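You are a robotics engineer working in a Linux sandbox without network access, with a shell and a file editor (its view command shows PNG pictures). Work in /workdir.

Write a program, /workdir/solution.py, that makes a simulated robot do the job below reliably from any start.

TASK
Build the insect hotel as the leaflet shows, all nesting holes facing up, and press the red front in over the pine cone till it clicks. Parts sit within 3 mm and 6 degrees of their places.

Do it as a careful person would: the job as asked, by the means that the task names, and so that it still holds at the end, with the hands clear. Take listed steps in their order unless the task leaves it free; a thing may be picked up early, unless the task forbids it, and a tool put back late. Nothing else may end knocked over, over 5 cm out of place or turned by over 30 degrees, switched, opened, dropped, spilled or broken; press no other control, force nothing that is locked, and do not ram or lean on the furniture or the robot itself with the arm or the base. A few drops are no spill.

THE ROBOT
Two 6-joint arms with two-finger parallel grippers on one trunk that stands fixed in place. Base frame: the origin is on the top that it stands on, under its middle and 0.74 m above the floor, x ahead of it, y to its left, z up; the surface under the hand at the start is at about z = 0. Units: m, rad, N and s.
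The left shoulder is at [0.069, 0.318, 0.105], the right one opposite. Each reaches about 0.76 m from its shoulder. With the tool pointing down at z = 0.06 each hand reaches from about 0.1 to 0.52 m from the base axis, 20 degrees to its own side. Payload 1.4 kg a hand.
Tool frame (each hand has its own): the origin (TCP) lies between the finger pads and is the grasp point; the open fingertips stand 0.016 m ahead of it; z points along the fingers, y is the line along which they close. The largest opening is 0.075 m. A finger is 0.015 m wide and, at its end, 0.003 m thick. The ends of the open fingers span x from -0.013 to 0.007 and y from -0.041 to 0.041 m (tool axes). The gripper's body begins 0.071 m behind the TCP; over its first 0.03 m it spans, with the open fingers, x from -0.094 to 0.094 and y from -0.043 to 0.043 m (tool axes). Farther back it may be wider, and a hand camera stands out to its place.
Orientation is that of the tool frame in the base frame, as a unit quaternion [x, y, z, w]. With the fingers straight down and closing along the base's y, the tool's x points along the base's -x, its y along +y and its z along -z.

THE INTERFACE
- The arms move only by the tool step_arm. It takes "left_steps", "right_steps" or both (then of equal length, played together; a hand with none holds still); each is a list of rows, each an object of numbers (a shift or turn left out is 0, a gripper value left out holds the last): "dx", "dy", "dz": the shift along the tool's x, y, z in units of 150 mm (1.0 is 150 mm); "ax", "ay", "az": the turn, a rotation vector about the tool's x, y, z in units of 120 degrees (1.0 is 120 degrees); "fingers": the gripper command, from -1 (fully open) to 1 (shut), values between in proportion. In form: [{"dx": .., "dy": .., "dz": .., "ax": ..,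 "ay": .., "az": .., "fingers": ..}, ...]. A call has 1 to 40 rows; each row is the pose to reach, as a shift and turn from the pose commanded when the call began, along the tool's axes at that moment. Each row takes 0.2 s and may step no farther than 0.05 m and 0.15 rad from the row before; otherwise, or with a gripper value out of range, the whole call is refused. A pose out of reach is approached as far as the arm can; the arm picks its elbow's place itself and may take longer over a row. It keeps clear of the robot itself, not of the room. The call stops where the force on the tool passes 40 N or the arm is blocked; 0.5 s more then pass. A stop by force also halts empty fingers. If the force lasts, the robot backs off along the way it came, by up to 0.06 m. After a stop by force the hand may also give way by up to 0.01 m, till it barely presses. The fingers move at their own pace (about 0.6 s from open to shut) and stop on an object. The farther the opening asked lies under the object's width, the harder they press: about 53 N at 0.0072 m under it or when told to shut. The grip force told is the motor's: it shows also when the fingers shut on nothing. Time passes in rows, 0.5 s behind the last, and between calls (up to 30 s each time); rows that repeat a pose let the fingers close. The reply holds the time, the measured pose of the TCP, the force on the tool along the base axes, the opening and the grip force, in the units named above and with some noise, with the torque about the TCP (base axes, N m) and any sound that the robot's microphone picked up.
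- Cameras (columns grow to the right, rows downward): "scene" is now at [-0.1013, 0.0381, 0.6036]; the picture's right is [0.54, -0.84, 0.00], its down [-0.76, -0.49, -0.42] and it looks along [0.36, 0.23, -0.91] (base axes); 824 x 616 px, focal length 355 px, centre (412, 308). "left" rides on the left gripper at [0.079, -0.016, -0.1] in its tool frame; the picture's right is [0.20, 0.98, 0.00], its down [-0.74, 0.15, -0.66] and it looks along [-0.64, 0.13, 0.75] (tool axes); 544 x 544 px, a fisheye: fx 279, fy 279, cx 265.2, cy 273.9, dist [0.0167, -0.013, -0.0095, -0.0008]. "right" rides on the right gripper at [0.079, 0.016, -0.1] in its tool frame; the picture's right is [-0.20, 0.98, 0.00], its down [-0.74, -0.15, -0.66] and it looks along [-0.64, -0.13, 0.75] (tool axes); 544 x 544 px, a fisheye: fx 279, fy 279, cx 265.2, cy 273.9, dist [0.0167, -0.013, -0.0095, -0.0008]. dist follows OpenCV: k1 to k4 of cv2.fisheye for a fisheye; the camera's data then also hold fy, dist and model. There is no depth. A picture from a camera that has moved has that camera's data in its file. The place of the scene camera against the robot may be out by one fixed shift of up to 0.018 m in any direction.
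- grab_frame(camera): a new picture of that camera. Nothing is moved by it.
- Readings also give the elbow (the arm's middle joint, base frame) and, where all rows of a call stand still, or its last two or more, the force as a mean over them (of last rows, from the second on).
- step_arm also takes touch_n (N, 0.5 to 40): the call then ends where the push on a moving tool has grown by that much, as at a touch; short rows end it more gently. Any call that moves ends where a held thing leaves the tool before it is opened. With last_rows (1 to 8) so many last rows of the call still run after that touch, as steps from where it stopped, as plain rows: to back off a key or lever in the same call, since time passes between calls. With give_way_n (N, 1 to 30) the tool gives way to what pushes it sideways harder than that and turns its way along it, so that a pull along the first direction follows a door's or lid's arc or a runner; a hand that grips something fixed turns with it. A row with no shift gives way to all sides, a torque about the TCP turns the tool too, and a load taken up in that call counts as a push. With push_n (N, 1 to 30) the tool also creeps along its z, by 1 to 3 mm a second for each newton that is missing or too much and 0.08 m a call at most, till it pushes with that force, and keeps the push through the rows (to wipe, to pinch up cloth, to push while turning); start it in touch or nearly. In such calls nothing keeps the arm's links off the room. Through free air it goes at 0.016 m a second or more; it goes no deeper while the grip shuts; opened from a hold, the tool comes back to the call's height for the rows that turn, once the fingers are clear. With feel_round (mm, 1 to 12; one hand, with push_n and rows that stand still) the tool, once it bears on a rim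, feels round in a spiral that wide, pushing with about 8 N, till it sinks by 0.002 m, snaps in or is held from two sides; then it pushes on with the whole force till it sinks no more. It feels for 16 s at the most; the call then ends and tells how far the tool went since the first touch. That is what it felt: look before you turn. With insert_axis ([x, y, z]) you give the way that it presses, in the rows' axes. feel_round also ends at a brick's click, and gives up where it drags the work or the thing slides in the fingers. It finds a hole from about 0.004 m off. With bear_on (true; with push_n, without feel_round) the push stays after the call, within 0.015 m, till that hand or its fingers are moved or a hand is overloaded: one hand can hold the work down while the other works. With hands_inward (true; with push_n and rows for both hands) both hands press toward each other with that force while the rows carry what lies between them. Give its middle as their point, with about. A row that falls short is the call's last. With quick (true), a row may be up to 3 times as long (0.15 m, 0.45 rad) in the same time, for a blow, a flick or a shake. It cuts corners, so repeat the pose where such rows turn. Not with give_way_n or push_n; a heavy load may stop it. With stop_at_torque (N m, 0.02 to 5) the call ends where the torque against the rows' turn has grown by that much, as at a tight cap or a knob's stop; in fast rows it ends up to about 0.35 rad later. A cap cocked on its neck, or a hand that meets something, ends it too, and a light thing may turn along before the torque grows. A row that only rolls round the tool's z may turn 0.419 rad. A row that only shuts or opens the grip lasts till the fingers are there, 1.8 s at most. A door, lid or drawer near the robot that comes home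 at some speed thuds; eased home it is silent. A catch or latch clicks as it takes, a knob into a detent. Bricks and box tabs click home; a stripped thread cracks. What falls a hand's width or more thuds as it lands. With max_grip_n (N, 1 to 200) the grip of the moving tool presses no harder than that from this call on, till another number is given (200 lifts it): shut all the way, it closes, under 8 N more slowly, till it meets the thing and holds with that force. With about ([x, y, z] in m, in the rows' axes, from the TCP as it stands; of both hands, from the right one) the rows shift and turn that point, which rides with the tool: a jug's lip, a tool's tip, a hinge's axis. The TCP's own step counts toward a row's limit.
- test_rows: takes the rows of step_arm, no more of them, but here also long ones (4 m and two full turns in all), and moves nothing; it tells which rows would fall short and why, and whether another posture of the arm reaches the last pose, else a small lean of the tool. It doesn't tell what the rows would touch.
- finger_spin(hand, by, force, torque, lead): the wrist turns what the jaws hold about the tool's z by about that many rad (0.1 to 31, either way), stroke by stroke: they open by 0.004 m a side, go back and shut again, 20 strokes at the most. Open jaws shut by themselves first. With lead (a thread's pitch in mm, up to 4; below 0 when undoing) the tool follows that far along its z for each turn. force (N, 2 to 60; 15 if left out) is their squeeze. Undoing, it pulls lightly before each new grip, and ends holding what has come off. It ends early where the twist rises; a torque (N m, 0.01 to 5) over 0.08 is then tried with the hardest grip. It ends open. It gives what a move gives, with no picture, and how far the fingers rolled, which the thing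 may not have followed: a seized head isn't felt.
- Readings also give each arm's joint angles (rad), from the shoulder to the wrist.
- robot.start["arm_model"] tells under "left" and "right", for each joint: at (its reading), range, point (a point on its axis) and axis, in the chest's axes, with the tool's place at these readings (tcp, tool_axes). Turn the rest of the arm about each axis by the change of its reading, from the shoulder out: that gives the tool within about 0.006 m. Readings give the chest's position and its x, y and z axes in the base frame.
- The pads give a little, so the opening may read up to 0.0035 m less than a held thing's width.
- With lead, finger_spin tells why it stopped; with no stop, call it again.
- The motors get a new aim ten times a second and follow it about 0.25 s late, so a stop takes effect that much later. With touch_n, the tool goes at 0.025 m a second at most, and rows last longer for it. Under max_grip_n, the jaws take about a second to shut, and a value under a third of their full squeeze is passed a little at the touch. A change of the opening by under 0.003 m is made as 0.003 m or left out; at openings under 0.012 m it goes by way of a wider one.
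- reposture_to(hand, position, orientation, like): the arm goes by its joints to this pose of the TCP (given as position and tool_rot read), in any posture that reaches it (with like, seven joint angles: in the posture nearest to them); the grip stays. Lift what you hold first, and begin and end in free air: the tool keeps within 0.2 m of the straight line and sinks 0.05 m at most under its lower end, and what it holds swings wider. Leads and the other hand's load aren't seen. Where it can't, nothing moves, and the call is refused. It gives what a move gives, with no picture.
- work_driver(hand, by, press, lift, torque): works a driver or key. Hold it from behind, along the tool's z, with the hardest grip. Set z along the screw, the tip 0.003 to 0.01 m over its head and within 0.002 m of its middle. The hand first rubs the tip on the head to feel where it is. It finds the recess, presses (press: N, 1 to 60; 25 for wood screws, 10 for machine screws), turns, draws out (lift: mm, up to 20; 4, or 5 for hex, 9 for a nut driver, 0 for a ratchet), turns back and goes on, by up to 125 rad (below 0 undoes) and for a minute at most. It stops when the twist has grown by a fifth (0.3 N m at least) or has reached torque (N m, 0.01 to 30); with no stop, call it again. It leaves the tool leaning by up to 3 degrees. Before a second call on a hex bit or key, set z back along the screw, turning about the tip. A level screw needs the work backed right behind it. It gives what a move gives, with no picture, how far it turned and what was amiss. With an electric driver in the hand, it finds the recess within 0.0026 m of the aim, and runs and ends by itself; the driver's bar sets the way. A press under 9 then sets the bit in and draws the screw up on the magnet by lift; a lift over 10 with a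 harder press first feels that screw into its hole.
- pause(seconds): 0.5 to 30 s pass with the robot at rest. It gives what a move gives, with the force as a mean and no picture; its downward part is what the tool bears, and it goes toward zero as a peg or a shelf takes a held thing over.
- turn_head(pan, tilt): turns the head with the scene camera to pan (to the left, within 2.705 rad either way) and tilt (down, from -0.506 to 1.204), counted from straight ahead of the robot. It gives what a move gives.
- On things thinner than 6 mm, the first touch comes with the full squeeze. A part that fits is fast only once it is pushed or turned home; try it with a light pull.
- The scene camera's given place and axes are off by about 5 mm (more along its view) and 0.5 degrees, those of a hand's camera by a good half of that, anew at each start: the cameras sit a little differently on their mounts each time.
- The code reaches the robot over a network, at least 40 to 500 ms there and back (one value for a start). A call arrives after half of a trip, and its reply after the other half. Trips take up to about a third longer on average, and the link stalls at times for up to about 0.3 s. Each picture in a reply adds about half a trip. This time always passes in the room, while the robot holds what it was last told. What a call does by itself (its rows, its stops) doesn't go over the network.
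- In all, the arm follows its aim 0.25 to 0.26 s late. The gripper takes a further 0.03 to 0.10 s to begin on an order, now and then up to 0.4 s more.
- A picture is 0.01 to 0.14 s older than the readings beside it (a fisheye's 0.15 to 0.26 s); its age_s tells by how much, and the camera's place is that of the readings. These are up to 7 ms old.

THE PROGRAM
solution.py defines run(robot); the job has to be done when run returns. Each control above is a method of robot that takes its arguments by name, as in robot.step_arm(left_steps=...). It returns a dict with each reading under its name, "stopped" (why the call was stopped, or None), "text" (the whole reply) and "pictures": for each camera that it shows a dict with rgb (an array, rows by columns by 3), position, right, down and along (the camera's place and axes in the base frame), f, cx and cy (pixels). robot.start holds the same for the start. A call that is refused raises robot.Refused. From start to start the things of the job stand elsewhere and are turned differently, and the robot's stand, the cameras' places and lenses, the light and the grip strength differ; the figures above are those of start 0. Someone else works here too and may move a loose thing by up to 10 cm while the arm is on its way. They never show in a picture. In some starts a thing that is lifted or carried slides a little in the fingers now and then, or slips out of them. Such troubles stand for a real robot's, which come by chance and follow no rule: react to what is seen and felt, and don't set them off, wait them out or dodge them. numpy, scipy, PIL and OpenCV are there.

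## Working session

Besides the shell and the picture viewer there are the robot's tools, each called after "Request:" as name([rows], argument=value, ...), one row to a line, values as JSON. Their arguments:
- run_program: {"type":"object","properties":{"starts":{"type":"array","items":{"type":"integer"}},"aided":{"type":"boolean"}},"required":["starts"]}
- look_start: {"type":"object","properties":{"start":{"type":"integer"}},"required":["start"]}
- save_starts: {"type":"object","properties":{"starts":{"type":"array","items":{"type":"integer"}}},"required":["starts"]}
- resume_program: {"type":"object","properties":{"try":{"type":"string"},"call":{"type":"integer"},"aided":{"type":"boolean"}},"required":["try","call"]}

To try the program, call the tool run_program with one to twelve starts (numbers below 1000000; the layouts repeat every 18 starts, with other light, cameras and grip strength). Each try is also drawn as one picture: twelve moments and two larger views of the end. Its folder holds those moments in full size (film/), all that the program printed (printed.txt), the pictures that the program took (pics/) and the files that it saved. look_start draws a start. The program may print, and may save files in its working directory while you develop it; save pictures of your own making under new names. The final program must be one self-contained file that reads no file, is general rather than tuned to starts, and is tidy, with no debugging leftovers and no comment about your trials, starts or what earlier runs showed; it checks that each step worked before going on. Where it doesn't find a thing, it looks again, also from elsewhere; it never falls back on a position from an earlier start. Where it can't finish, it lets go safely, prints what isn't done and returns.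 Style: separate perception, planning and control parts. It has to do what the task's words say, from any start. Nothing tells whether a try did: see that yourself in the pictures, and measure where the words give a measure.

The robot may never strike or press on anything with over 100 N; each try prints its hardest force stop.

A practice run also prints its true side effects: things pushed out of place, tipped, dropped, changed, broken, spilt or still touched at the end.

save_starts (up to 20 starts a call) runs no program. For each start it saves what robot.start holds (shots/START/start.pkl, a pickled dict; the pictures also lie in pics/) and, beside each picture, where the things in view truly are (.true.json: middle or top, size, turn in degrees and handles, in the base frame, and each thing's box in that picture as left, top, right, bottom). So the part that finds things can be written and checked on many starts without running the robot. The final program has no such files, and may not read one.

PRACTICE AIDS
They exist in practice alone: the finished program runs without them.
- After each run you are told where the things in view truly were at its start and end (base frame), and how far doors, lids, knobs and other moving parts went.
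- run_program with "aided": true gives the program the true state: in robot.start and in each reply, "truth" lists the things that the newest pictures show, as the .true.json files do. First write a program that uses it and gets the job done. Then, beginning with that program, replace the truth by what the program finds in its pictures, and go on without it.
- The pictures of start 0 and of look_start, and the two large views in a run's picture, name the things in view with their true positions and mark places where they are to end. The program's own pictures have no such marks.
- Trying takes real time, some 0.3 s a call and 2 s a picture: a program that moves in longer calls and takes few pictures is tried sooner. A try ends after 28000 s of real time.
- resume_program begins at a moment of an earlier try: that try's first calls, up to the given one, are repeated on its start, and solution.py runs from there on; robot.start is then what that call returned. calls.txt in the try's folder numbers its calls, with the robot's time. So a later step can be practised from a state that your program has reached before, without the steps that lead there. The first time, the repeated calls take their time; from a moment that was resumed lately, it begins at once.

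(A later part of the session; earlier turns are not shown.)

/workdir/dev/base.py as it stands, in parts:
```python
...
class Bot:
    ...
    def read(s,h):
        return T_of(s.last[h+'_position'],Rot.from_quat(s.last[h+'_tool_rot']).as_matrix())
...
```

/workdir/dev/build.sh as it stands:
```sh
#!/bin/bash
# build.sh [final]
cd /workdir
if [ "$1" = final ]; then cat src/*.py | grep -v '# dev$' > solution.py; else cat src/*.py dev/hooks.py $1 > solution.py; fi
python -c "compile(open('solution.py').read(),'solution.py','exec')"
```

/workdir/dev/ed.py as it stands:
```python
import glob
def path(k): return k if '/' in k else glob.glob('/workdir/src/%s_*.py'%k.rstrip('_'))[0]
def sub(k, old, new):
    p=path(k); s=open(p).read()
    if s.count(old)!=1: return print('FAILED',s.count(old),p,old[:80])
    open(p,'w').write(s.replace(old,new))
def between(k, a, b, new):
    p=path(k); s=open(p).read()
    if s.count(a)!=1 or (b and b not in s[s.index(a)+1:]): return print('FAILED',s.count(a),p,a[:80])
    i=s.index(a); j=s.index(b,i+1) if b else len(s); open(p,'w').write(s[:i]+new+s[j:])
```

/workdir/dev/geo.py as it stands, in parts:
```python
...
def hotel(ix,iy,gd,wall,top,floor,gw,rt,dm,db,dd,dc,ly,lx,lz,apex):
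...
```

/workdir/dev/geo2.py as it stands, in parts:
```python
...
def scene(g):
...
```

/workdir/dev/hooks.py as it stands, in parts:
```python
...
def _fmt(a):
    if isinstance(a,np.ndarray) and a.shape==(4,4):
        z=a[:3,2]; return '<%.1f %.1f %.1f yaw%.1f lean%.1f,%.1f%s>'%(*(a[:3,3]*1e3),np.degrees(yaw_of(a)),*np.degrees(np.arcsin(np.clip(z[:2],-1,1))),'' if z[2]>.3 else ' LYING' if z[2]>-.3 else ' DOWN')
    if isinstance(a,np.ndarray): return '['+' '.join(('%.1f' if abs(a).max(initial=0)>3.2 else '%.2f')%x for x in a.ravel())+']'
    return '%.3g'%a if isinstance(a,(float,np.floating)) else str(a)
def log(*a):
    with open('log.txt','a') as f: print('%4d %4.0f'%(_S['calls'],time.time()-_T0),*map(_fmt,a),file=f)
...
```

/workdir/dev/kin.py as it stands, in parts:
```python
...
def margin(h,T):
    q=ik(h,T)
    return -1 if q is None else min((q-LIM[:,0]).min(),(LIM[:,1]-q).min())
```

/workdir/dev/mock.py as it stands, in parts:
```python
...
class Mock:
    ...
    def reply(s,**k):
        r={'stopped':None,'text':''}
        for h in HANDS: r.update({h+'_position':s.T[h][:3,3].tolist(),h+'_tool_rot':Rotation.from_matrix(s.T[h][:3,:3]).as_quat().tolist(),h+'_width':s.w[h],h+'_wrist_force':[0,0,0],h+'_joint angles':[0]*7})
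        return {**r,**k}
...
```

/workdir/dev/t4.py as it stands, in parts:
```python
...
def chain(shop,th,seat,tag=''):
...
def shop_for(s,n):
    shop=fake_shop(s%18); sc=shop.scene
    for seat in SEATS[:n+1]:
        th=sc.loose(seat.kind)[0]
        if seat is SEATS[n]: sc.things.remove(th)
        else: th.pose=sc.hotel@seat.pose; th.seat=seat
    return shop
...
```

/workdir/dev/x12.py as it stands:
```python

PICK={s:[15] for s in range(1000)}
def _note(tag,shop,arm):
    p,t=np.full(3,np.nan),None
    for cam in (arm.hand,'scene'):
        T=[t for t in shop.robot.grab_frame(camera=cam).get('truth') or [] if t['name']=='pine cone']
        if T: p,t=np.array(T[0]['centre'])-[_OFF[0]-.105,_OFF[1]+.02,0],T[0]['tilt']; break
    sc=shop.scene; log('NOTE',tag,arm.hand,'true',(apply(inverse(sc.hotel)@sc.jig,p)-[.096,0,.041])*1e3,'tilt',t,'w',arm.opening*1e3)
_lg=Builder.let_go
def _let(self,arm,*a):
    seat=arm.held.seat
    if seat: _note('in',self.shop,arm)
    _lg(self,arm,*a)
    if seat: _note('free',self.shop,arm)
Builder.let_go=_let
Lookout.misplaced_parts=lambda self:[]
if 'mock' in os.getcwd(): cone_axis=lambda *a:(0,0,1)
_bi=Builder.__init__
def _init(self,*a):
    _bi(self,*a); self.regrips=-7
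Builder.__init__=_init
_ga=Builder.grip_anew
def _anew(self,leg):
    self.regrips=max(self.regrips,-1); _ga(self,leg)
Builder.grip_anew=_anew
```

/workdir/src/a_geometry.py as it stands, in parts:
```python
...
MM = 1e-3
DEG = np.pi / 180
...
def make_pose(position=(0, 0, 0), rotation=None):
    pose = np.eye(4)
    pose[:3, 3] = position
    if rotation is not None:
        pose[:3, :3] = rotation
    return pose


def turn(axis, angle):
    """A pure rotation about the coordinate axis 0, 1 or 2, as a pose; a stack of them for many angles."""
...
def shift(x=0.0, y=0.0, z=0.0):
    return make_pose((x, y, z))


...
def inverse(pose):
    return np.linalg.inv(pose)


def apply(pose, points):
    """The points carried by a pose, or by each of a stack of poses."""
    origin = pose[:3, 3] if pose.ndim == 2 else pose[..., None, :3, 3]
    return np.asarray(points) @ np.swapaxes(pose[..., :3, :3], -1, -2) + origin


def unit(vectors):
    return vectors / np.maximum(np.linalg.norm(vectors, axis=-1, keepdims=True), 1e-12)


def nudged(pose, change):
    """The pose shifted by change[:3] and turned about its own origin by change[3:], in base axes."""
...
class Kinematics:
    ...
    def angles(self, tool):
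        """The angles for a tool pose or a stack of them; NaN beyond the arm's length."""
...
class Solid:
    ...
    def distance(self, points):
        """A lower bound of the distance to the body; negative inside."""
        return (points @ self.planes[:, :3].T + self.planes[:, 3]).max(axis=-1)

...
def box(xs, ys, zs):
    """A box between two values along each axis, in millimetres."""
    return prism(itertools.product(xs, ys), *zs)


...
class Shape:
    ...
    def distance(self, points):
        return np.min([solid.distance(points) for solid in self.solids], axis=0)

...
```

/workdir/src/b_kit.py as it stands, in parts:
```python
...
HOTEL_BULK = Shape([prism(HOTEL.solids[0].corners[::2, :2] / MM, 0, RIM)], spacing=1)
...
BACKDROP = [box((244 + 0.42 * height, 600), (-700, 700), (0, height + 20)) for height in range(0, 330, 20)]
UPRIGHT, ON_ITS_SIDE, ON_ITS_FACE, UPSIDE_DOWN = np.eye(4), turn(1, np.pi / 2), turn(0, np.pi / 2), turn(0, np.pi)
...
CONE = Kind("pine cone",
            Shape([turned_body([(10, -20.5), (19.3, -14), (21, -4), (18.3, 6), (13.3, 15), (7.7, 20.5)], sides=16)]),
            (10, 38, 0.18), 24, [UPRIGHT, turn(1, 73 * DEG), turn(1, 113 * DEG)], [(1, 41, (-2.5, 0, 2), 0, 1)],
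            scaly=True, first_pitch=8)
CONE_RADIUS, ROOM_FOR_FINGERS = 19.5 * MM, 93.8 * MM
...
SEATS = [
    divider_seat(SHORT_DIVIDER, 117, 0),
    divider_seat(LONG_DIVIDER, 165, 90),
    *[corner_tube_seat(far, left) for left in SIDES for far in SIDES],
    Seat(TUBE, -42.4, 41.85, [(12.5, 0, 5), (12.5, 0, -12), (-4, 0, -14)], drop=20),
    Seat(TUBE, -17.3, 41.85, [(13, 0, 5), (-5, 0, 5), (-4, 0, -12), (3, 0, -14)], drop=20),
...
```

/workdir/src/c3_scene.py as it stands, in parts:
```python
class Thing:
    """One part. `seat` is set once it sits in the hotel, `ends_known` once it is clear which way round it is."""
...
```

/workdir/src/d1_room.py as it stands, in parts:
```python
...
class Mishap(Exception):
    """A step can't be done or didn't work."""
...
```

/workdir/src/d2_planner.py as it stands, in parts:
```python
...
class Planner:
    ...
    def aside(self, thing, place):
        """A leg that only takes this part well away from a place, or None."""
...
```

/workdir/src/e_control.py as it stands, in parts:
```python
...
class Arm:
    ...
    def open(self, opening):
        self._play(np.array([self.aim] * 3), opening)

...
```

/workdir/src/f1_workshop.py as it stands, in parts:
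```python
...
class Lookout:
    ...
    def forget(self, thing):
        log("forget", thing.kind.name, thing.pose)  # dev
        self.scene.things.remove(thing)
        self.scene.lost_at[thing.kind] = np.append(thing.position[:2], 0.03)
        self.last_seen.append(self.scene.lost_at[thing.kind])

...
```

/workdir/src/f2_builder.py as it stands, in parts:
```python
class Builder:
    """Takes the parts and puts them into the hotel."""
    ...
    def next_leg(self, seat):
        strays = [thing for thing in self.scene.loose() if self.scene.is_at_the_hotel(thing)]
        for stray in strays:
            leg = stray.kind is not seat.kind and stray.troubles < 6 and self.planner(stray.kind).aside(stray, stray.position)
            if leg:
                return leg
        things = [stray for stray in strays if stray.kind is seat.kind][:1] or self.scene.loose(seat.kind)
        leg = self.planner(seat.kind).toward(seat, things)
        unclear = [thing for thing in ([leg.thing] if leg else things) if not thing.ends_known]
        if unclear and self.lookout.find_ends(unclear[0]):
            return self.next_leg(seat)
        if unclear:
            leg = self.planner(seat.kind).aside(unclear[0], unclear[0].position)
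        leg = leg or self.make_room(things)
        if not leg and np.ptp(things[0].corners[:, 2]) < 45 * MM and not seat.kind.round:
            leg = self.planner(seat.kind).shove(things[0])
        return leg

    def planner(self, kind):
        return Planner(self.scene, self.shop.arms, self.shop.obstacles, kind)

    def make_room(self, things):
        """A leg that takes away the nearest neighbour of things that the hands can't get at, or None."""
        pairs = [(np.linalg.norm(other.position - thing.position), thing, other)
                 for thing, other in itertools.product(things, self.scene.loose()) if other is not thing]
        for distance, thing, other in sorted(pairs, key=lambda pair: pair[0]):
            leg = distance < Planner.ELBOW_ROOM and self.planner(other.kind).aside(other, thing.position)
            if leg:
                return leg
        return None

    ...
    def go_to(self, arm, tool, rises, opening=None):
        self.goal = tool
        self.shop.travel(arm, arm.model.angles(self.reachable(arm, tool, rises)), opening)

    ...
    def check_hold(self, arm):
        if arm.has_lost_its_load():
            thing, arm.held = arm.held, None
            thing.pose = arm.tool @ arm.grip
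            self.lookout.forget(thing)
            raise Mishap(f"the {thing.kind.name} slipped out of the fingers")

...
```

```bash
cd /workdir; grep -n "CONE.rests\|\.rests" src/*.py; sed -n 40,72p src/c4_finder.py; cat > /tmp/e.py <<'E'
exec(open('/workdir/dev/ed.py').read())
sub('b_','''            (10, 38, 0.18), 24, [UPRIGHT, turn(1, 73 * DEG), turn(1, 113 * DEG)], [(1, 41, (-2.5, 0, 2), 0, 1)],
            scaly=True, first_pitch=8)''','''            (10, 38, 0.18), 24, [UPRIGHT, *turn(1, np.array([73, 113, 135]) * DEG)],
            [(1, 41, (-2.5, 0, 2), 0, 1), (2, 41, (0, 0, 0), 2, 2)], scaly=True, first_pitch=8)''')
E
python /tmp/e.py
cat > dev/t13.py <<'E'
import sys; _a=sys.argv[1:]; sys.argv=['x','z']
exec(open('/workdir/dev/t4.py').read())
rng=np.random.default_rng(int(_a[0]))
cases=[(256,217,113,18,135,0),(2,217,113,18,113,90)] if _a[0]=='0' else []
for k in range(int(_a[1])):
    while 1:
        x,y=rng.uniform(-170,228),rng.uniform(-140,330)
        if rng.random()<.4: x=rng.uniform(215,228)
        if HOTEL_BULK.distance(np.array([x*MM,y*MM,.03]))>.03 and not (-100<x<55 and 125<y) and not 180<x<215: break
    cases.append((rng.choice([0,1,2,4,6,10,16]),x,y,19+12*(-84<x<195),rng.choice([73,113,135]),rng.uniform(0,360)))
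for s,x,y,z,tilt,yaw in cases:
    shop=shop_for(s,15); sc=shop.scene
    chain(shop,Thing(CONE,sc.jig@shift(x*MM,y*MM,z*MM)@turn(2,yaw*DEG)@turn(1,tilt*DEG)),SEATS[15],'%d (%d %d) t%d y%d'%(s,x,y,tilt,yaw))
E
(timeout 560 python dev/t13.py 0 22 > /tmp/a.txt &  timeout 560 python dev/t13.py 1 24 > /tmp/b.txt; wait); cat /tmp/a.txt /tmp/b.txt | sed 's/<[^>]*>//'
```

```text
src/b_kit.py:103:        self.name, self.shape, self.colour, self.rests, self.squeeze = name, shape, colour, rests, squeeze
src/c4_finder.py:139:        for rest in kind.rests[:3]:
src/c4_finder.py:233:        for rest in kind.rests[:3]:
src/d2_planner.py:130:        for rest in kind.rests:
src/f1_workshop.py:322:        return None if scales and max(scales) < 0.25 else thing.pose @ CONE.rests[1]
        slant = unit(sight) @ kind.marked_face
        clearness = slant * view.focal[0] / np.linalg.norm(sight) * MM
        if slant > 0.4 and clearness > 0.5:
            if min(view.shows(points, [*others, (kind.shape, pose)]).mean() for points in spots) > 0.45:
                clear.append((clearness, view))
    verdict = 0.0
    for clearness, view in sorted(clear, key=lambda item: -item[0])[:3]:
        fit = Fit(kind.shape, pose, [view], spread(3 * MM, 0.02), 6, others)
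        dark, light = (view.colours(points[view.shows(points, others)])
                       for points in (apply(fit.pose, marks) for marks in kind.marks))
        if fit.support > 0.45 and len(dark) > 1 and len(light) > 2:
            answer = judge_key(dark, light) if kind is BOARD else judge_holes(dark, light, kind.colour)
            log("    marks", kind.name, pose, clearness, answer)  # dev
            verdict += clearness * answer * (2 if answer > 0 else min(clearness, 1))
    return verdict


def cone_axis(middle, views, others):
    """The direction from the pine cone's smooth base to its tip: the one round which its scales run in rings."""
    around = np.vstack([[0, 0, 1], Rotation.random(600, random_state=0).apply([0, 0, 1])])
    axes = around[(around[:, 2] == 1) | (np.abs(around[:, 2] + 0.15) < 0.65)]
    points, rings, scores = middle + 18 * MM * around, np.cross(axes[:, None], around), np.zeros(len(axes))
    for view in views:
        seen = (around @ unit(view.eye - middle) > 0.5) & view.shows(points, others)
        if seen.sum() >= 20:
            pixels = view.project(points[seen])
            x, y = np.moveaxis(unit(view.project(points[seen] + MM * rings[:, seen]) - pixels + 1e-9), -1, 0)
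            scores += np.sum(sample(view.edge_map(1.5), pixels[None]) * np.dstack([y * y - x * x, -2 * x * y]), axis=(1, 2))
            fine, coarse = (cv2.GaussianBlur(np.log(view.rgb[..., 1] + 5.0), (0, 0), blur) for blur in (0.7, 2))
            roughness = sample(cv2.GaussianBlur(np.abs(fine - coarse), (0, 0), 2), pixels[None])[0] + 1e-6
            scores += (axes @ around[seen].T < -0.85) @ (1.3 - 2 * roughness / np.percentile(roughness, 70))
    return axes[0 if scores[0] >= 0.3 * scores.max() else scores.argmax()]

256 (217 113) t135 y0  l[-2 -1  2] p35>[-1  0 -1] l[-2 -1  2] p26>[-1  0  0] l[2 1 2] p31>[0 0 1] l[-2  0  2] p27 SEAT 10s
2 (217 113) t113 y90  NONE 14s
1 (215 -13) t135 y328  NONE 15s
4 (71 202) t135 y293  l[-2  0  2] p12>[-1  0  0] r[3 0 2] p21>[-1  0  0] r[-3  0  2] p34>[0 0 1] l[0 2 2] p27 SEAT 10s
10 (224 262) t73 y310  l[-2 -1  2] p38>[-1  0  0] l[-2 -1  2] p34>[0 0 1] r[ 2 -1  2] p27 SEAT 9s
4 (-158 -81) t113 y221  l[-2  1  2] p14>[-1  0  0] r[ 2 -1  2] p41>[0 0 1] l[-2  0  2] p27 SEAT 10s
6 (102 165) t113 y48  r[-3  0  2] p5>[-1  0  0] r[-2  0  2] p24>[0 0 1] r[-2 -1  2] p27 SEAT 10s
10 (221 106) t135 y336  l[-2 -1  2] p33>[-1  0 -1] l[-2 -1  2] p27>[-1  0  0] l[-2 -1  2] p34>[0 0 1] r[ 2 -1  2] p27 SEAT 12s
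4 (222 128) t113 y140  l[ 2 -1  2] p34>[-1  0  0] l[-2  1  2] p45 SEAT 8s
2 (-136 251) t73 y315  l[-2  1  2] p28>[0 0 1] l[-2  0  2] p27 SEAT 8s
16 (220 17) t135 y83  NONE 15s
6 (216 50) t113 y107  NONE 14s
10 (226 306) t135 y179  l[3 0 2] p32>[-1  0  0] l[-2  0  2] p24>[0 0 1] r[ 1 -2  2] p27 SEAT 10s
1 (122 194) t73 y262  l[-2  0  2] p4>[-1  0  0] l[-2  0  2] p45 SEAT 9s
0 (226 314) t135 y344  NONE 18s
2 (-110 317) t135 y172  l[2 1 2] p12>[-1  0  0] l[-2 -1  2] p25>[-1  0  0] l[-2 -1  2] p34>[0 0 1] l[-2 -1  2] p27 SEAT 11s
2 (74 -126) t73 y272  r[-2  0  2] p24>[0 0 1] r[-2 -1  2] p27 SEAT 7s
6 (225 296) t73 y123  NONE 14s
16 (222 -81) t113 y291  NONE 13s
6 (155 154) t113 y198  r[3 0 2] p10>[-1  0  0] r[-2  0  2] p24>[0 0 1] r[-2 -1  2] p27 SEAT 9s
0 (220 258) t135 y15  l[-2 -1  2] p33>[-1  0 -1] l[-2 -1  2] p27>[-1  0  0] r[-2 -1  2] p34>[0 0 1] l[2 0 2] p27 SEAT 12s
0 (157 55) t73 y131  l[2 1 2] p33>[0 0 1] l[-2 -1  2] p27 SEAT 8s
1 (227 306) t73 y152  l[ 2 -1  2] p33>[0 0 1] l[-2  0  2] p27 SEAT 7s
0 (159 52) t73 y271  l[3 0 2] p29>[-1  0  0] l[-3  0  2] p34>[0 0 1] l[-2  0  2] p27 SEAT 10s
16 (220 73) t73 y94  NONE 13s
2 (220 311) t113 y99  l[0 0 0] p39>[-1  0  0] l[-2  1  2] p34>[0 0 1] l[-2  1  2] p27 SEAT 9s
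2 (-106 315) t73 y224  l[2 1 2] p32>[-1  0  0] l[2 1 2] p31>[0 0 1] r[-2  0  2] p27 SEAT 9s
2 (139 148) t73 y190  l[2 0 2] p0>[-1  0  0] l[-3  0  2] p34>[0 0 1] l[-2  0  2] p27 SEAT 9s
6 (225 138) t113 y183  l[2 1 2] p34>[-1  0  0] l[-2 -1  2] p34>[0 0 1] r[2 1 2] p27 SEAT 10s
2 (225 229) t73 y29  l[-2  1  2] p37>[-1  0  0] l[-2  1  2] p34>[0 0 1] l[-2  1  2] p27 SEAT 10s
2 (170 264) t113 y98  l[3 0 2] p21>[-1  0  0] l[-3  0  2] p34>[0 0 1] l[-2  0  2] p27 SEAT 11s
2 (-167 163) t135 y101  r[-2  0  2] p43>[-1  0 -1] l[3 0 2] p32>[-1  0  0] l[2 0 2] p31>[0 0 1] r[-2  0  2] p27 SEAT 13s
16 (-160 176) t135 y318  l[-3  0  2] p7>[-1  0  0] l[-3  0  2] p35>[-1  0  0] l[-2  0  2] p45 SEAT 10s
4 (225 250) t73 y135  NONE 15s
4 (220 184) t73 y94  l[0 0 0] p41>[-1  0  0] l[-2  1  2] p34>[0 0 1] l[-2  1  2] p27 SEAT 10s
2 (218 328) t73 y92  l[0 0 0] p36>[-1  0  0] l[-2  1  2] p34>[0 0 1] l[-2  1  2] p27 SEAT 10s
0 (219 188) t113 y239  l[0 0 0] p32>[-1  0  0] l[2 1 2] p31>[0 0 1] l[-2 -1  2] p27 SEAT 11s
1 (218 -88) t73 y112  NONE 15s
1 (59 316) t135 y273  l[-3  0  2] p26>[-1  0  0] r[2 0 2] p10>[-1  0  0] l[-2  0  2] p45 SEAT 10s
2 (67 291) t113 y27  l[-3  0  2] p5>[-1  0  0] l[-3  0  2] p34>[0 0 1] l[-2  0  2] p27 SEAT 10s
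1 (221 -39) t135 y106  NONE 15s
4 (227 107) t113 y106  NONE 15s
6 (167 -81) t73 y141  r[2 0 2] p10>[-1  0  0] r[-2  0  2] p45 SEAT 8s
```

```bash
cd /workdir; grep -n "BACKDROP" src/*.py; sed -n 58,93p src/c3_scene.py; cat > dev/t14.py <<'E'
import sys; _a=sys.argv[1:]; sys.argv=['x','z']
exec(open('/workdir/dev/t4.py').read())
BACKDROP[:]=[box((285,600),(-700,700),(0,330))]
for s,x,y,tilt,yaw in [(2,217,113,113,90),(1,215,-13,135,328),(16,220,17,135,83),(6,216,50,113,107),(0,226,314,135,344),(6,225,296,73,123),(16,222,-81,113,291),(16,220,73,73,94),(4,225,250,73,135),(1,218,-88,73,112),(1,221,-39,135,106),(4,227,107,113,106)][int(_a[0])::2]:
    shop=shop_for(s,15); sc=shop.scene
    chain(shop,Thing(CONE,sc.jig@shift(x*MM,y*MM,19*MM)@turn(2,yaw*DEG)@turn(1,tilt*DEG)),SEATS[15],'%d (%d %d) t%d y%d'%(s,x,y,tilt,yaw))
E
(timeout 560 python dev/t14.py 0 > /tmp/a.txt &  timeout 560 python dev/t14.py 1 > /tmp/b.txt; wait); cat /tmp/a.txt /tmp/b.txt | sed 's/<[^>]*>//'
```

```text
src/b_kit.py:86:BACKDROP = [box((244 + 0.42 * height, 600), (-700, 700), (0, height + 20)) for height in range(0, 330, 20)]
src/c3_scene.py:58:        groups = [(self.ROBOT, self.robot), (TRAY.solids + BACKDROP, self.jig)]
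        groups = [(self.ROBOT, self.robot), (TRAY.solids + BACKDROP, self.jig)]
        groups += [(shape.solids, pose) for shape, pose in self.shapes(without)]
        return [apply(pose, solid.corners) for solids, pose in groups for solid in solids]

    def occupied(self, points, depth, hotel=HOTEL_BULK):
        """Which points lie this deep in something."""
        shapes = [(hotel, self.hotel), (TRAY, self.jig), *self.shapes()[1:]]
        return np.any([shape.distance(apply(inverse(pose), points)) < -depth for shape, pose in shapes], axis=0)

    def off_the_mat(self, points):
        """How far the points lie beside the mat; negative over it."""
        local, corners = apply(inverse(self.jig), points)[..., :2], TRAY.solids[0].corners[:, :2]
        return np.maximum(corners.min(axis=0) - local, local - corners.max(axis=0)).max(axis=-1)

    def ground(self, points):
        """The height of table, mat, rack or stands under these points."""
        local, heights = apply(inverse(self.jig), points)[..., :2], np.zeros(points.shape[:-1])
        for solid in TRAY.solids:
            low, high = solid.corners.min(axis=0), solid.corners.max(axis=0)
            heights[np.all((local > low[:2]) & (local < high[:2]), axis=-1)] = high[2]
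        return heights

    def slope(self, point, radius):
        """A level vector toward where the ground around the point is higher; zero if it is even."""
        ring = apply(turn(2, np.arange(24) * 15 * DEG), [[1.0, 0, 0]])[:, 0]
        return (self.ground(point + radius * ring) @ ring).round(6)

    def is_in_a_stand(self, pose):
        beside = apply(pose, MM * np.array([(42 * end, 9 * side, -30 * pose[2, 2]) for end in SIDES for side in SIDES]))
        return np.mean(self.ground(beside) > (MAT_TOP + 9) * MM) >= 0.5

    def is_at_the_hotel(self, thing):
        """Whether the part is in the hotel, on it, or where a roof board is to go."""
        x, y, _ = apply(inverse(self.hotel), thing.position)
        return HOTEL_BULK.distance(np.array([x, y, 0.03])) < (25 if x > GABLE_BASE * MM else 10) * MM

2 (217 113) t113 y90  NONE 15s
16 (220 17) t135 y83  NONE 14s
0 (226 314) t135 y344  l[-2 -1  2] p35>[-1  0 -1] l[-2 -1  2] p26>[-1  0  0] r[-2 -1  2] p34>[0 0 1] l[2 1 2] p27 SEAT 11s
16 (222 -81) t113 y291  NONE 13s
4 (225 250) t73 y135  NONE 13s
1 (221 -39) t135 y106  NONE 14s
1 (215 -13) t135 y328  NONE 15s
6 (216 50) t113 y107  NONE 15s
6 (225 296) t73 y123  l[ 2 -1  2] p24>[-1  0  0] l[-2  1  2] p34>[0 0 1] r[2 0 2] p27 SEAT 9s
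16 (220 73) t73 y94  NONE 12s
1 (218 -88) t73 y112  NONE 13s
4 (227 107) t113 y106  l[ 2 -1  2] p25>[-1  0  0] l[-2  1  2] p45 SEAT 7s
```

View /workdir/runs/039_start256/film.png

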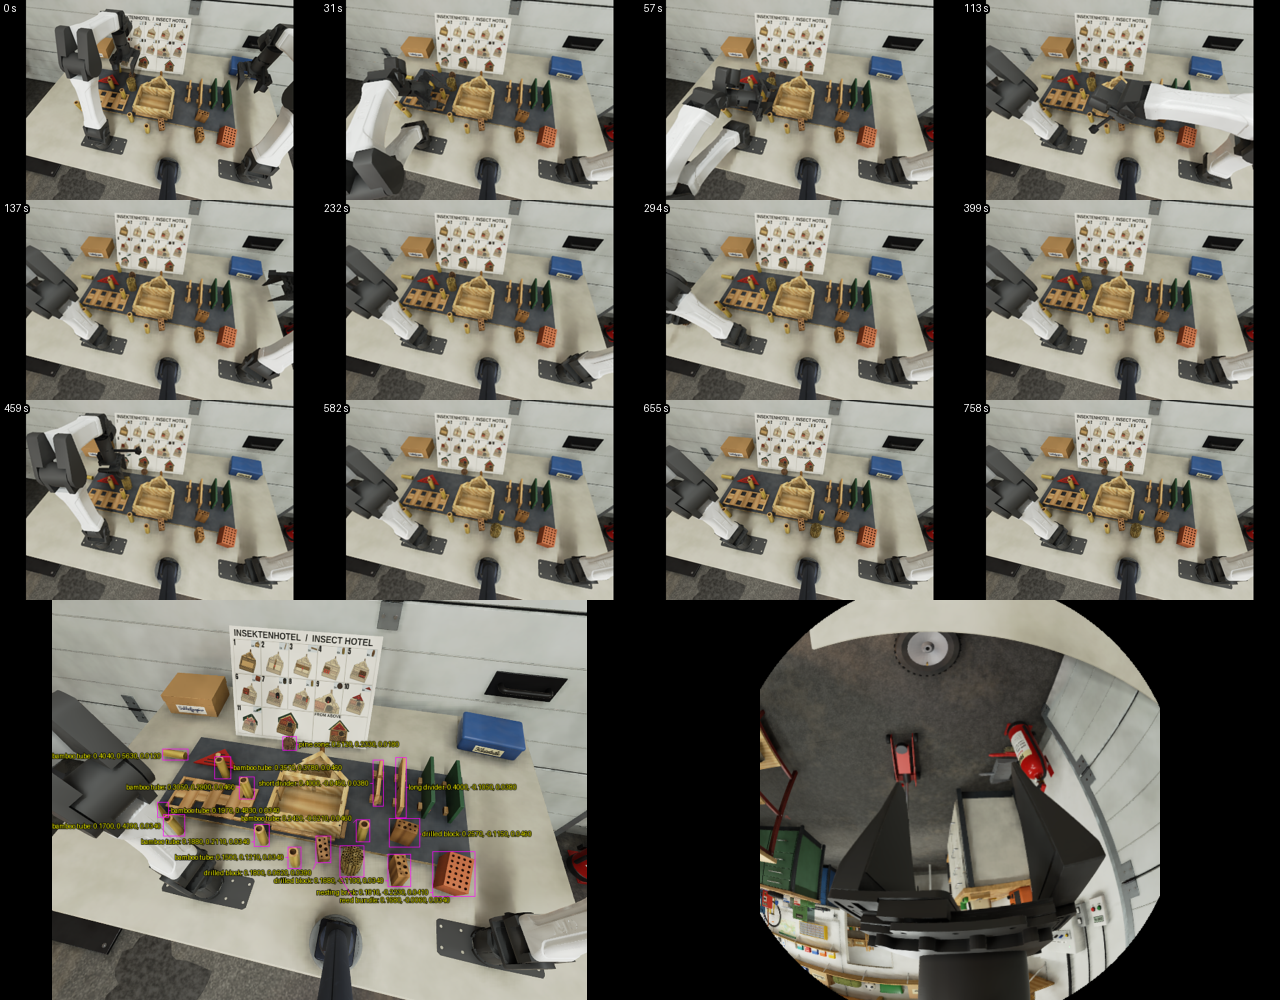

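```bash
cd /workdir; cat > /tmp/e.py <<'E'
exec(open('/workdir/dev/ed.py').read())
sub('b_','''            (10, 38, 0.18), 24, [UPRIGHT, *turn(1, np.array([73, 113, 135]) * DEG)],
            [(1, 41, (-2.5, 0, 2), 0, 1), (2, 41, (0, 0, 0), 2, 2)], scaly=True, first_pitch=8)''',
'''            (10, 38, 0.18), 24, [UPRIGHT, turn(1, 73 * DEG), turn(1, 113 * DEG)], [(1, 41, (-2.5, 0, 2), 0, 1)],
            scaly=True, first_pitch=8)''')
sub('f2','''        leg = leg or self.make_room(things)
''','''        if seat.kind is CONE and things[0].pose[2, 2] < 0.9 and (not leg or leg.station is None):
            leg = self.set_cone_aside(things[0])
        leg = leg or self.make_room(things)
''')
sub('f2','''    def make_room(self''','''    def set_cone_aside(self, thing):
        """A leg that takes the lying cone to a station, or None. At a pinch it is taken as the ball that it nearly is."""
        for thing.pose in (thing.pose, shift(*thing.position)):
            leg = self.planner(CONE).aside(thing, self.scene.hotel[:3, 3])
            if leg:
                return leg
        self.lookout.forget(thing)
        raise Mishap("the pine cone lies out of reach")

    def make_room(self''')
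E
python /tmp/e.py; python - <<'E'
exec(open('/workdir/dev/ed.py').read())
between('f2','    def set_cone_aside(self','    def make_room(self','''    def set_cone_aside(self, thing):
        """A leg that takes the lying cone to a station, or None. If need be, it is taken as the ball that it nearly is."""
        leg = self.planner(CONE).aside(thing, self.scene.hotel[:3, 3])
        if not leg:
            ball = Thing(CONE, shift(*thing.position))
            self.scene.things[self.scene.things.index(thing)] = ball
            leg = self.planner(CONE).aside(ball, self.scene.hotel[:3, 3])
        return leg

''')
E
sed -n 1,57p src/c3_scene.py
```

```text
class Thing:
    """One part. `seat` is set once it sits in the hotel, `ends_known` once it is clear which way round it is."""

    def __init__(self, kind, pose):
        self.kind, self.pose = kind, pose
        self.seat, self.troubles = None, 0
        self.ends_known = kind.marks is None and kind is not CONE

    def turn_right_way_round(self, views, scene, lead=1.0):
        """Takes on the likeliest of the poses that differ only in where the holes or the key are.

        Returns those that the views don't rule out.
        """
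        poses, others = self.pose @ self.kind.lookalikes, scene.shapes(self)
        verdicts = np.array([-1.0 if pose[2, 2] < -0.9 and scene.is_in_a_stand(pose)
                             else shows_marks(self.kind, pose, views, others) for pose in poses])
        second, best = np.sort(verdicts)[-2:]
        self.pose, self.ends_known = poses[verdicts.argmax()], best >= max(1, second + 0.5) or second <= -lead < best
        if self.ends_known:
            views = best_views(views, self.kind.shape, self.pose, others)
            self.pose = Fit(self.kind.shape, self.pose, views, spread(2 * MM, 0.02), 6, others).pose
        return poses[verdicts > -1]

    @property
    def position(self):
        return self.pose[:3, 3]

    @property
    def corners(self):
        return apply(self.pose, self.kind.shape.corners)


class Scene:
    """All that is known about what stands where. `lost_at` tells for a kind of part where one was last lost."""

    ROBOT = [box((-130, 30), (-32, 32), (0, 750)), turned_body([(60, 0), (60, 60)])]
    ROBOT += [turned_body([(46, 0), (46, 140)], (60, y)) for y in (-300, 300)]
    ROBOT += [box((22, 98), (y - 102, y + 102), (0, 12)) for y in (-300, 300)]

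    def __init__(self, hotel):
        self.jig = self.hotel = hotel
        self.robot = np.eye(4)
        self.things, self.lost_at = [], {}

    def move_hotel(self, pose):
        for thing in self.things:
            if thing.seat:
                thing.pose = pose @ inverse(self.hotel) @ thing.pose
        self.hotel = pose

    def shapes(self, without=None):
        return [(HOTEL, self.hotel)] + [(thing.kind.shape, thing.pose) for thing in self.things if thing is not without]

    def bodies(self, without=None):
        """The corners of each convex body that an arm must keep off."""
```

```bash
cd /workdir; python - <<'E'
exec(open('/workdir/dev/ed.py').read())
sub('f2','''            ball = Thing(CONE, shift(*thing.position))
            self.scene.things[self.scene.things.index(thing)] = ball
            leg = self.planner(CONE).aside(ball, self.scene.hotel[:3, 3])
''','''            thing.pose, thing.ends_known = shift(*thing.position), False
            leg = self.planner(CONE).aside(thing, self.scene.hotel[:3, 3])
''')
E
cat > dev/t14.py <<'E'
import sys; _a=sys.argv[1:]; sys.argv=['x','z']
exec(open('/workdir/dev/t4.py').read())
for s,x,y,tilt,yaw in [(256,217,113,135,0),(240,217,113,135,0),(2,217,113,113,90),(1,215,-13,135,328),(16,220,17,135,83),(6,216,50,113,107),(0,226,314,135,344),(6,225,296,73,123),(16,222,-81,113,291),(16,220,73,73,94),(4,225,250,73,135),(1,218,-88,73,112),(1,221,-39,135,106),(4,227,107,113,106),(1,122,194,73,262),(6,167,-81,73,141)][int(_a[0])::2]:
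    shop=shop_for(s,15); sc=shop.scene
    th=Thing(CONE,sc.jig@shift(x*MM,y*MM,(18+12*(x<195))*MM)@turn(2,yaw*DEG)@turn(1,tilt*DEG)); th.ends_known=True; sc.things.append(th)
    leg=Builder(shop,None).next_leg(SEATS[15])
    print(s,x,y,tilt,yaw,leg and (leg.thing.kind.name,leg.arm.hand,_fmt(leg.thing.pose@leg.grasp),leg.station is not None and _fmt(leg.station)),flush=True)
E
(timeout 560 python dev/t14.py 0 > /tmp/a.txt 2>&1 &  timeout 560 python dev/t14.py 1 > /tmp/b.txt 2>&1; wait); cat /tmp/a.txt /tmp/b.txt
```

```text
256 217 113 135 0 ('pine cone', 'left', '<504.1 235.1 25.7 yaw165.0 lean36.5,-9.2 DOWN>', '<170.0 -5.0 20.5 yaw0.0 lean0.0,0.0>')
2 217 113 113 90 ('pine cone', 'left', '<504.1 135.1 25.7 yaw165.0 lean36.5,-9.2 DOWN>', '<410.0 510.0 20.5 yaw0.0 lean0.0,0.0>')
16 220 17 135 83 None
0 226 314 135 344 ('pine cone', 'left', '<462.8 584.0 25.7 yaw180.0 lean38.0,0.0 DOWN>', '<195.0 -5.0 32.5 yaw0.0 lean0.0,0.0>')
16 222 -81 113 291 ('pine cone', 'right', '<509.9 -115.1 25.7 yaw-150.0 lean32.2,17.9 DOWN>', '<365.0 -575.0 20.5 yaw0.0 lean0.0,0.0>')
4 225 250 73 135 ('pine cone', 'left', '<511.8 370.0 25.7 yaw180.0 lean38.0,0.0 DOWN>', '<170.0 -5.0 20.5 yaw0.0 lean0.0,0.0>')
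1 221 -39 135 106 ('pine cone', 'left', '<510.2 175.2 25.7 yaw-135.0 lean25.8,25.8 DOWN>', '<170.0 5.0 20.5 yaw0.0 lean0.0,0.0>')
1 122 194 73 262 ('pine cone', 'left', '<416.9 413.1 41.0 yaw82.0 lean0.7,5.0 DOWN>', '<290.0 -100.0 34.5 yaw180.0 lean-73.0,0.0 LYING>')
240 217 113 135 0 ('pine cone', 'right', '<504.1 -64.9 25.7 yaw165.0 lean36.5,-9.2 DOWN>', '<170.0 -5.0 20.5 yaw0.0 lean0.0,0.0>')
1 215 -13 135 328 None
6 216 50 113 107 None
6 225 296 73 123 ('pine cone', 'left', '<511.8 116.0 25.7 yaw180.0 lean38.0,0.0 DOWN>', '<170.0 -5.0 20.5 yaw0.0 lean0.0,0.0>')
16 220 73 73 94 ('pine cone', 'left', '<507.9 47.1 25.7 yaw150.0 lean32.2,-17.9 DOWN>', '<440.0 460.0 20.5 yaw0.0 lean0.0,0.0>')
1 218 -88 73 112 ('pine cone', 'left', '<505.9 127.9 25.7 yaw-150.0 lean32.2,17.9 DOWN>', '<170.0 5.0 20.5 yaw0.0 lean0.0,0.0>')
4 227 107 113 106 ('pine cone', 'left', '<514.1 229.1 25.7 yaw165.0 lean36.5,-9.2 DOWN>', '<170.0 -5.0 20.5 yaw0.0 lean0.0,0.0>')
6 167 -81 73 141 ('pine cone', 'right', '<458.0 -257.8 35.9 yaw141.0 lean8.5,-6.9 DOWN>', '<260.0 -500.0 34.5 yaw-150.0 lean-55.9,-28.6 LYING>')
```

```bash
cd /workdir; cp dev/x12.py dev/x13.py; cat >> dev/x13.py <<'E'
_ins=Builder.insert
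def _insert(self,leg,seat):
    arm=leg.arm
    if not getattr(self,'dropped',0) and START%2==0:
        self.dropped=1; rng=np.random.default_rng(START); y=rng.uniform(90,250)*(1 if arm.hand=='left' else -.4)
        for x in (203,200,197):
            p=apply(self.scene.jig,np.array([x,y,62])*MM); d=p[:2]-arm.kinematics.base[:2]
            tool=min([make_pose(p)@turn(2,a)@inverse(arm.grip) for a in np.arange(72)*5*DEG],key=lambda t:-t[:2,2]@d)
            tool=nudged(tool,[0,0,0,*(np.cross([0,0,-1],unit(np.append(d,0)))*.15)])
            if arm.kinematics.margin(arm.model.angles(tool))>.02: break
        self.go_to(arm,tool,(0,-.005)); arm.open(.07); log('NOTE dropped',x,y); arm.reply['stopped']=None
        self.check_hold(arm) if False else None
        th,arm.held=arm.held,None; th.pose=arm.tool@arm.grip; self.lookout.forget(th); self.regrips=0
        raise Mishap('dropped on purpose')
    _ins(self,leg,seat)
Builder.insert=_insert
E
grep -n "START" dev/hooks.py | head -3; bash dev/build.sh dev/x13.py; timeout 500 python dev/mock.py 260 dev/x13.py >/tmp/m.out 2>&1; tail -3 /tmp/m.out; grep "NOTE\|LEG\|GAUGE\|anew\|stood\|MISHAP\|shut\|HIT\|put down\|CONE\|GIVEN" /tmp/mock/m_start260/log.txt | cut -c1-200 | head -20
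```

```text
32:_START=int(os.getcwd().split('start')[-1]) if 'start' in os.getcwd() else 0
33:_OFF={0:(.35,.25),1:(.4,.2),7:(.4,.2),13:(.4,.2),4:(.4,.1),8:(.4,.1),11:(.4,.1),12:(.4,.1),16:(.4,-.05),10:(.4,-.1),6:(.4,-.2)}.get(_START%18,(.4,0))
36:    _S['shop']=shop; e=shop.scene.empty_seats; shop.scene.empty_seats=lambda:[s for s in e() if SEATS.index(s) in PICK.get(_START,range(99))]
    if not getattr(self,'dropped',0) and START%2==0:
                                         ^^^^^
NameError: name 'START' is not defined. Did you mean: '_START'?
  67   48 LEG pine cone left <479.2 308.9 32.0 yaw0.0 lean0.0,-0.0> grasp <472.3 310.8 40.6 yaw165.0 lean26.9,-7.0 DOWN> to None
  76   48 shut 40.8 41 [-0.49 0.47 -0.96 0.41 2.87 2.46]
```

```bash
cd /workdir; sed -i 's/and START%2/and _START%2/; s/default_rng(START)/default_rng(_START)/' dev/x13.py; bash dev/build.sh dev/x13.py; timeout 500 python dev/mock.py 260 dev/x13.py >/tmp/m.out 2>&1; tail -3 /tmp/m.out | cut -c1-300; grep "NOTE\|LEG\|GAUGE\|anew\|stood\|MISHAP\|shut\|HIT\|put down\|CONE\|GIVEN" /tmp/mock/m_start260/log.txt | cut -c1-200 | head -12; bash dev/build.sh dev/x13.py
```

```text
mock 260 calls 630 cpu 133 bad [(0, 196), (1, 249), (2, 107), (3, 116), (4, 155), (5, 162), (6, 138), (7, 131), (8, 113), (9, 104), (10, 98), (11, 346), (12, 208), (13, 237), (14, 239), (15, 6), (16, 305), (17, 346), (18, 235)] mishaps 10 hits 0
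  67   49 LEG pine cone left <479.1 308.9 32.1 yaw0.0 lean0.0,-0.0> grasp <477.3 315.8 40.7 yaw105.0 lean7.0,-26.9 DOWN> to None
  76   49 shut 41.2 41 [-0.5 0.4 -1.3 0.9 3.7 0.6]
  80   50 NOTE dropped 203 239
  80   50 MISHAP dropped on purpose
  98   53 LEG pine cone left <501.2 359.5 21.8 yaw-0.0 lean-0.1,0.1> grasp <494.3 361.4 30.4 yaw165.0 lean27.1,-7.0 DOWN> to None
 106   54 shut 40.4 41 [-0.49 0.09 -1.01 -0.48 2.68 0.36]
 111   54 GAUGE -5.41 pinch [87.6 0.0 41.5] [0, 0, 0]
 118   55 put down [0.2 0.3 -12.2 -0.2 4.2 -0.2]
 121   55   anew [-0.42 0.40 -0.46 0.96 1.94 -0.10] 
 122   56 shut 36.8 41 [-0.46 0.49 -0.91 2.16 2.45 -0.10]
 128   56 GAUGE -5.37 pinch [87.8 -0.0 41.6] [0, 0, 0]
 135   57 put down [0.2 0.3 -12.2 -0.1 4.1 -0.2]
```

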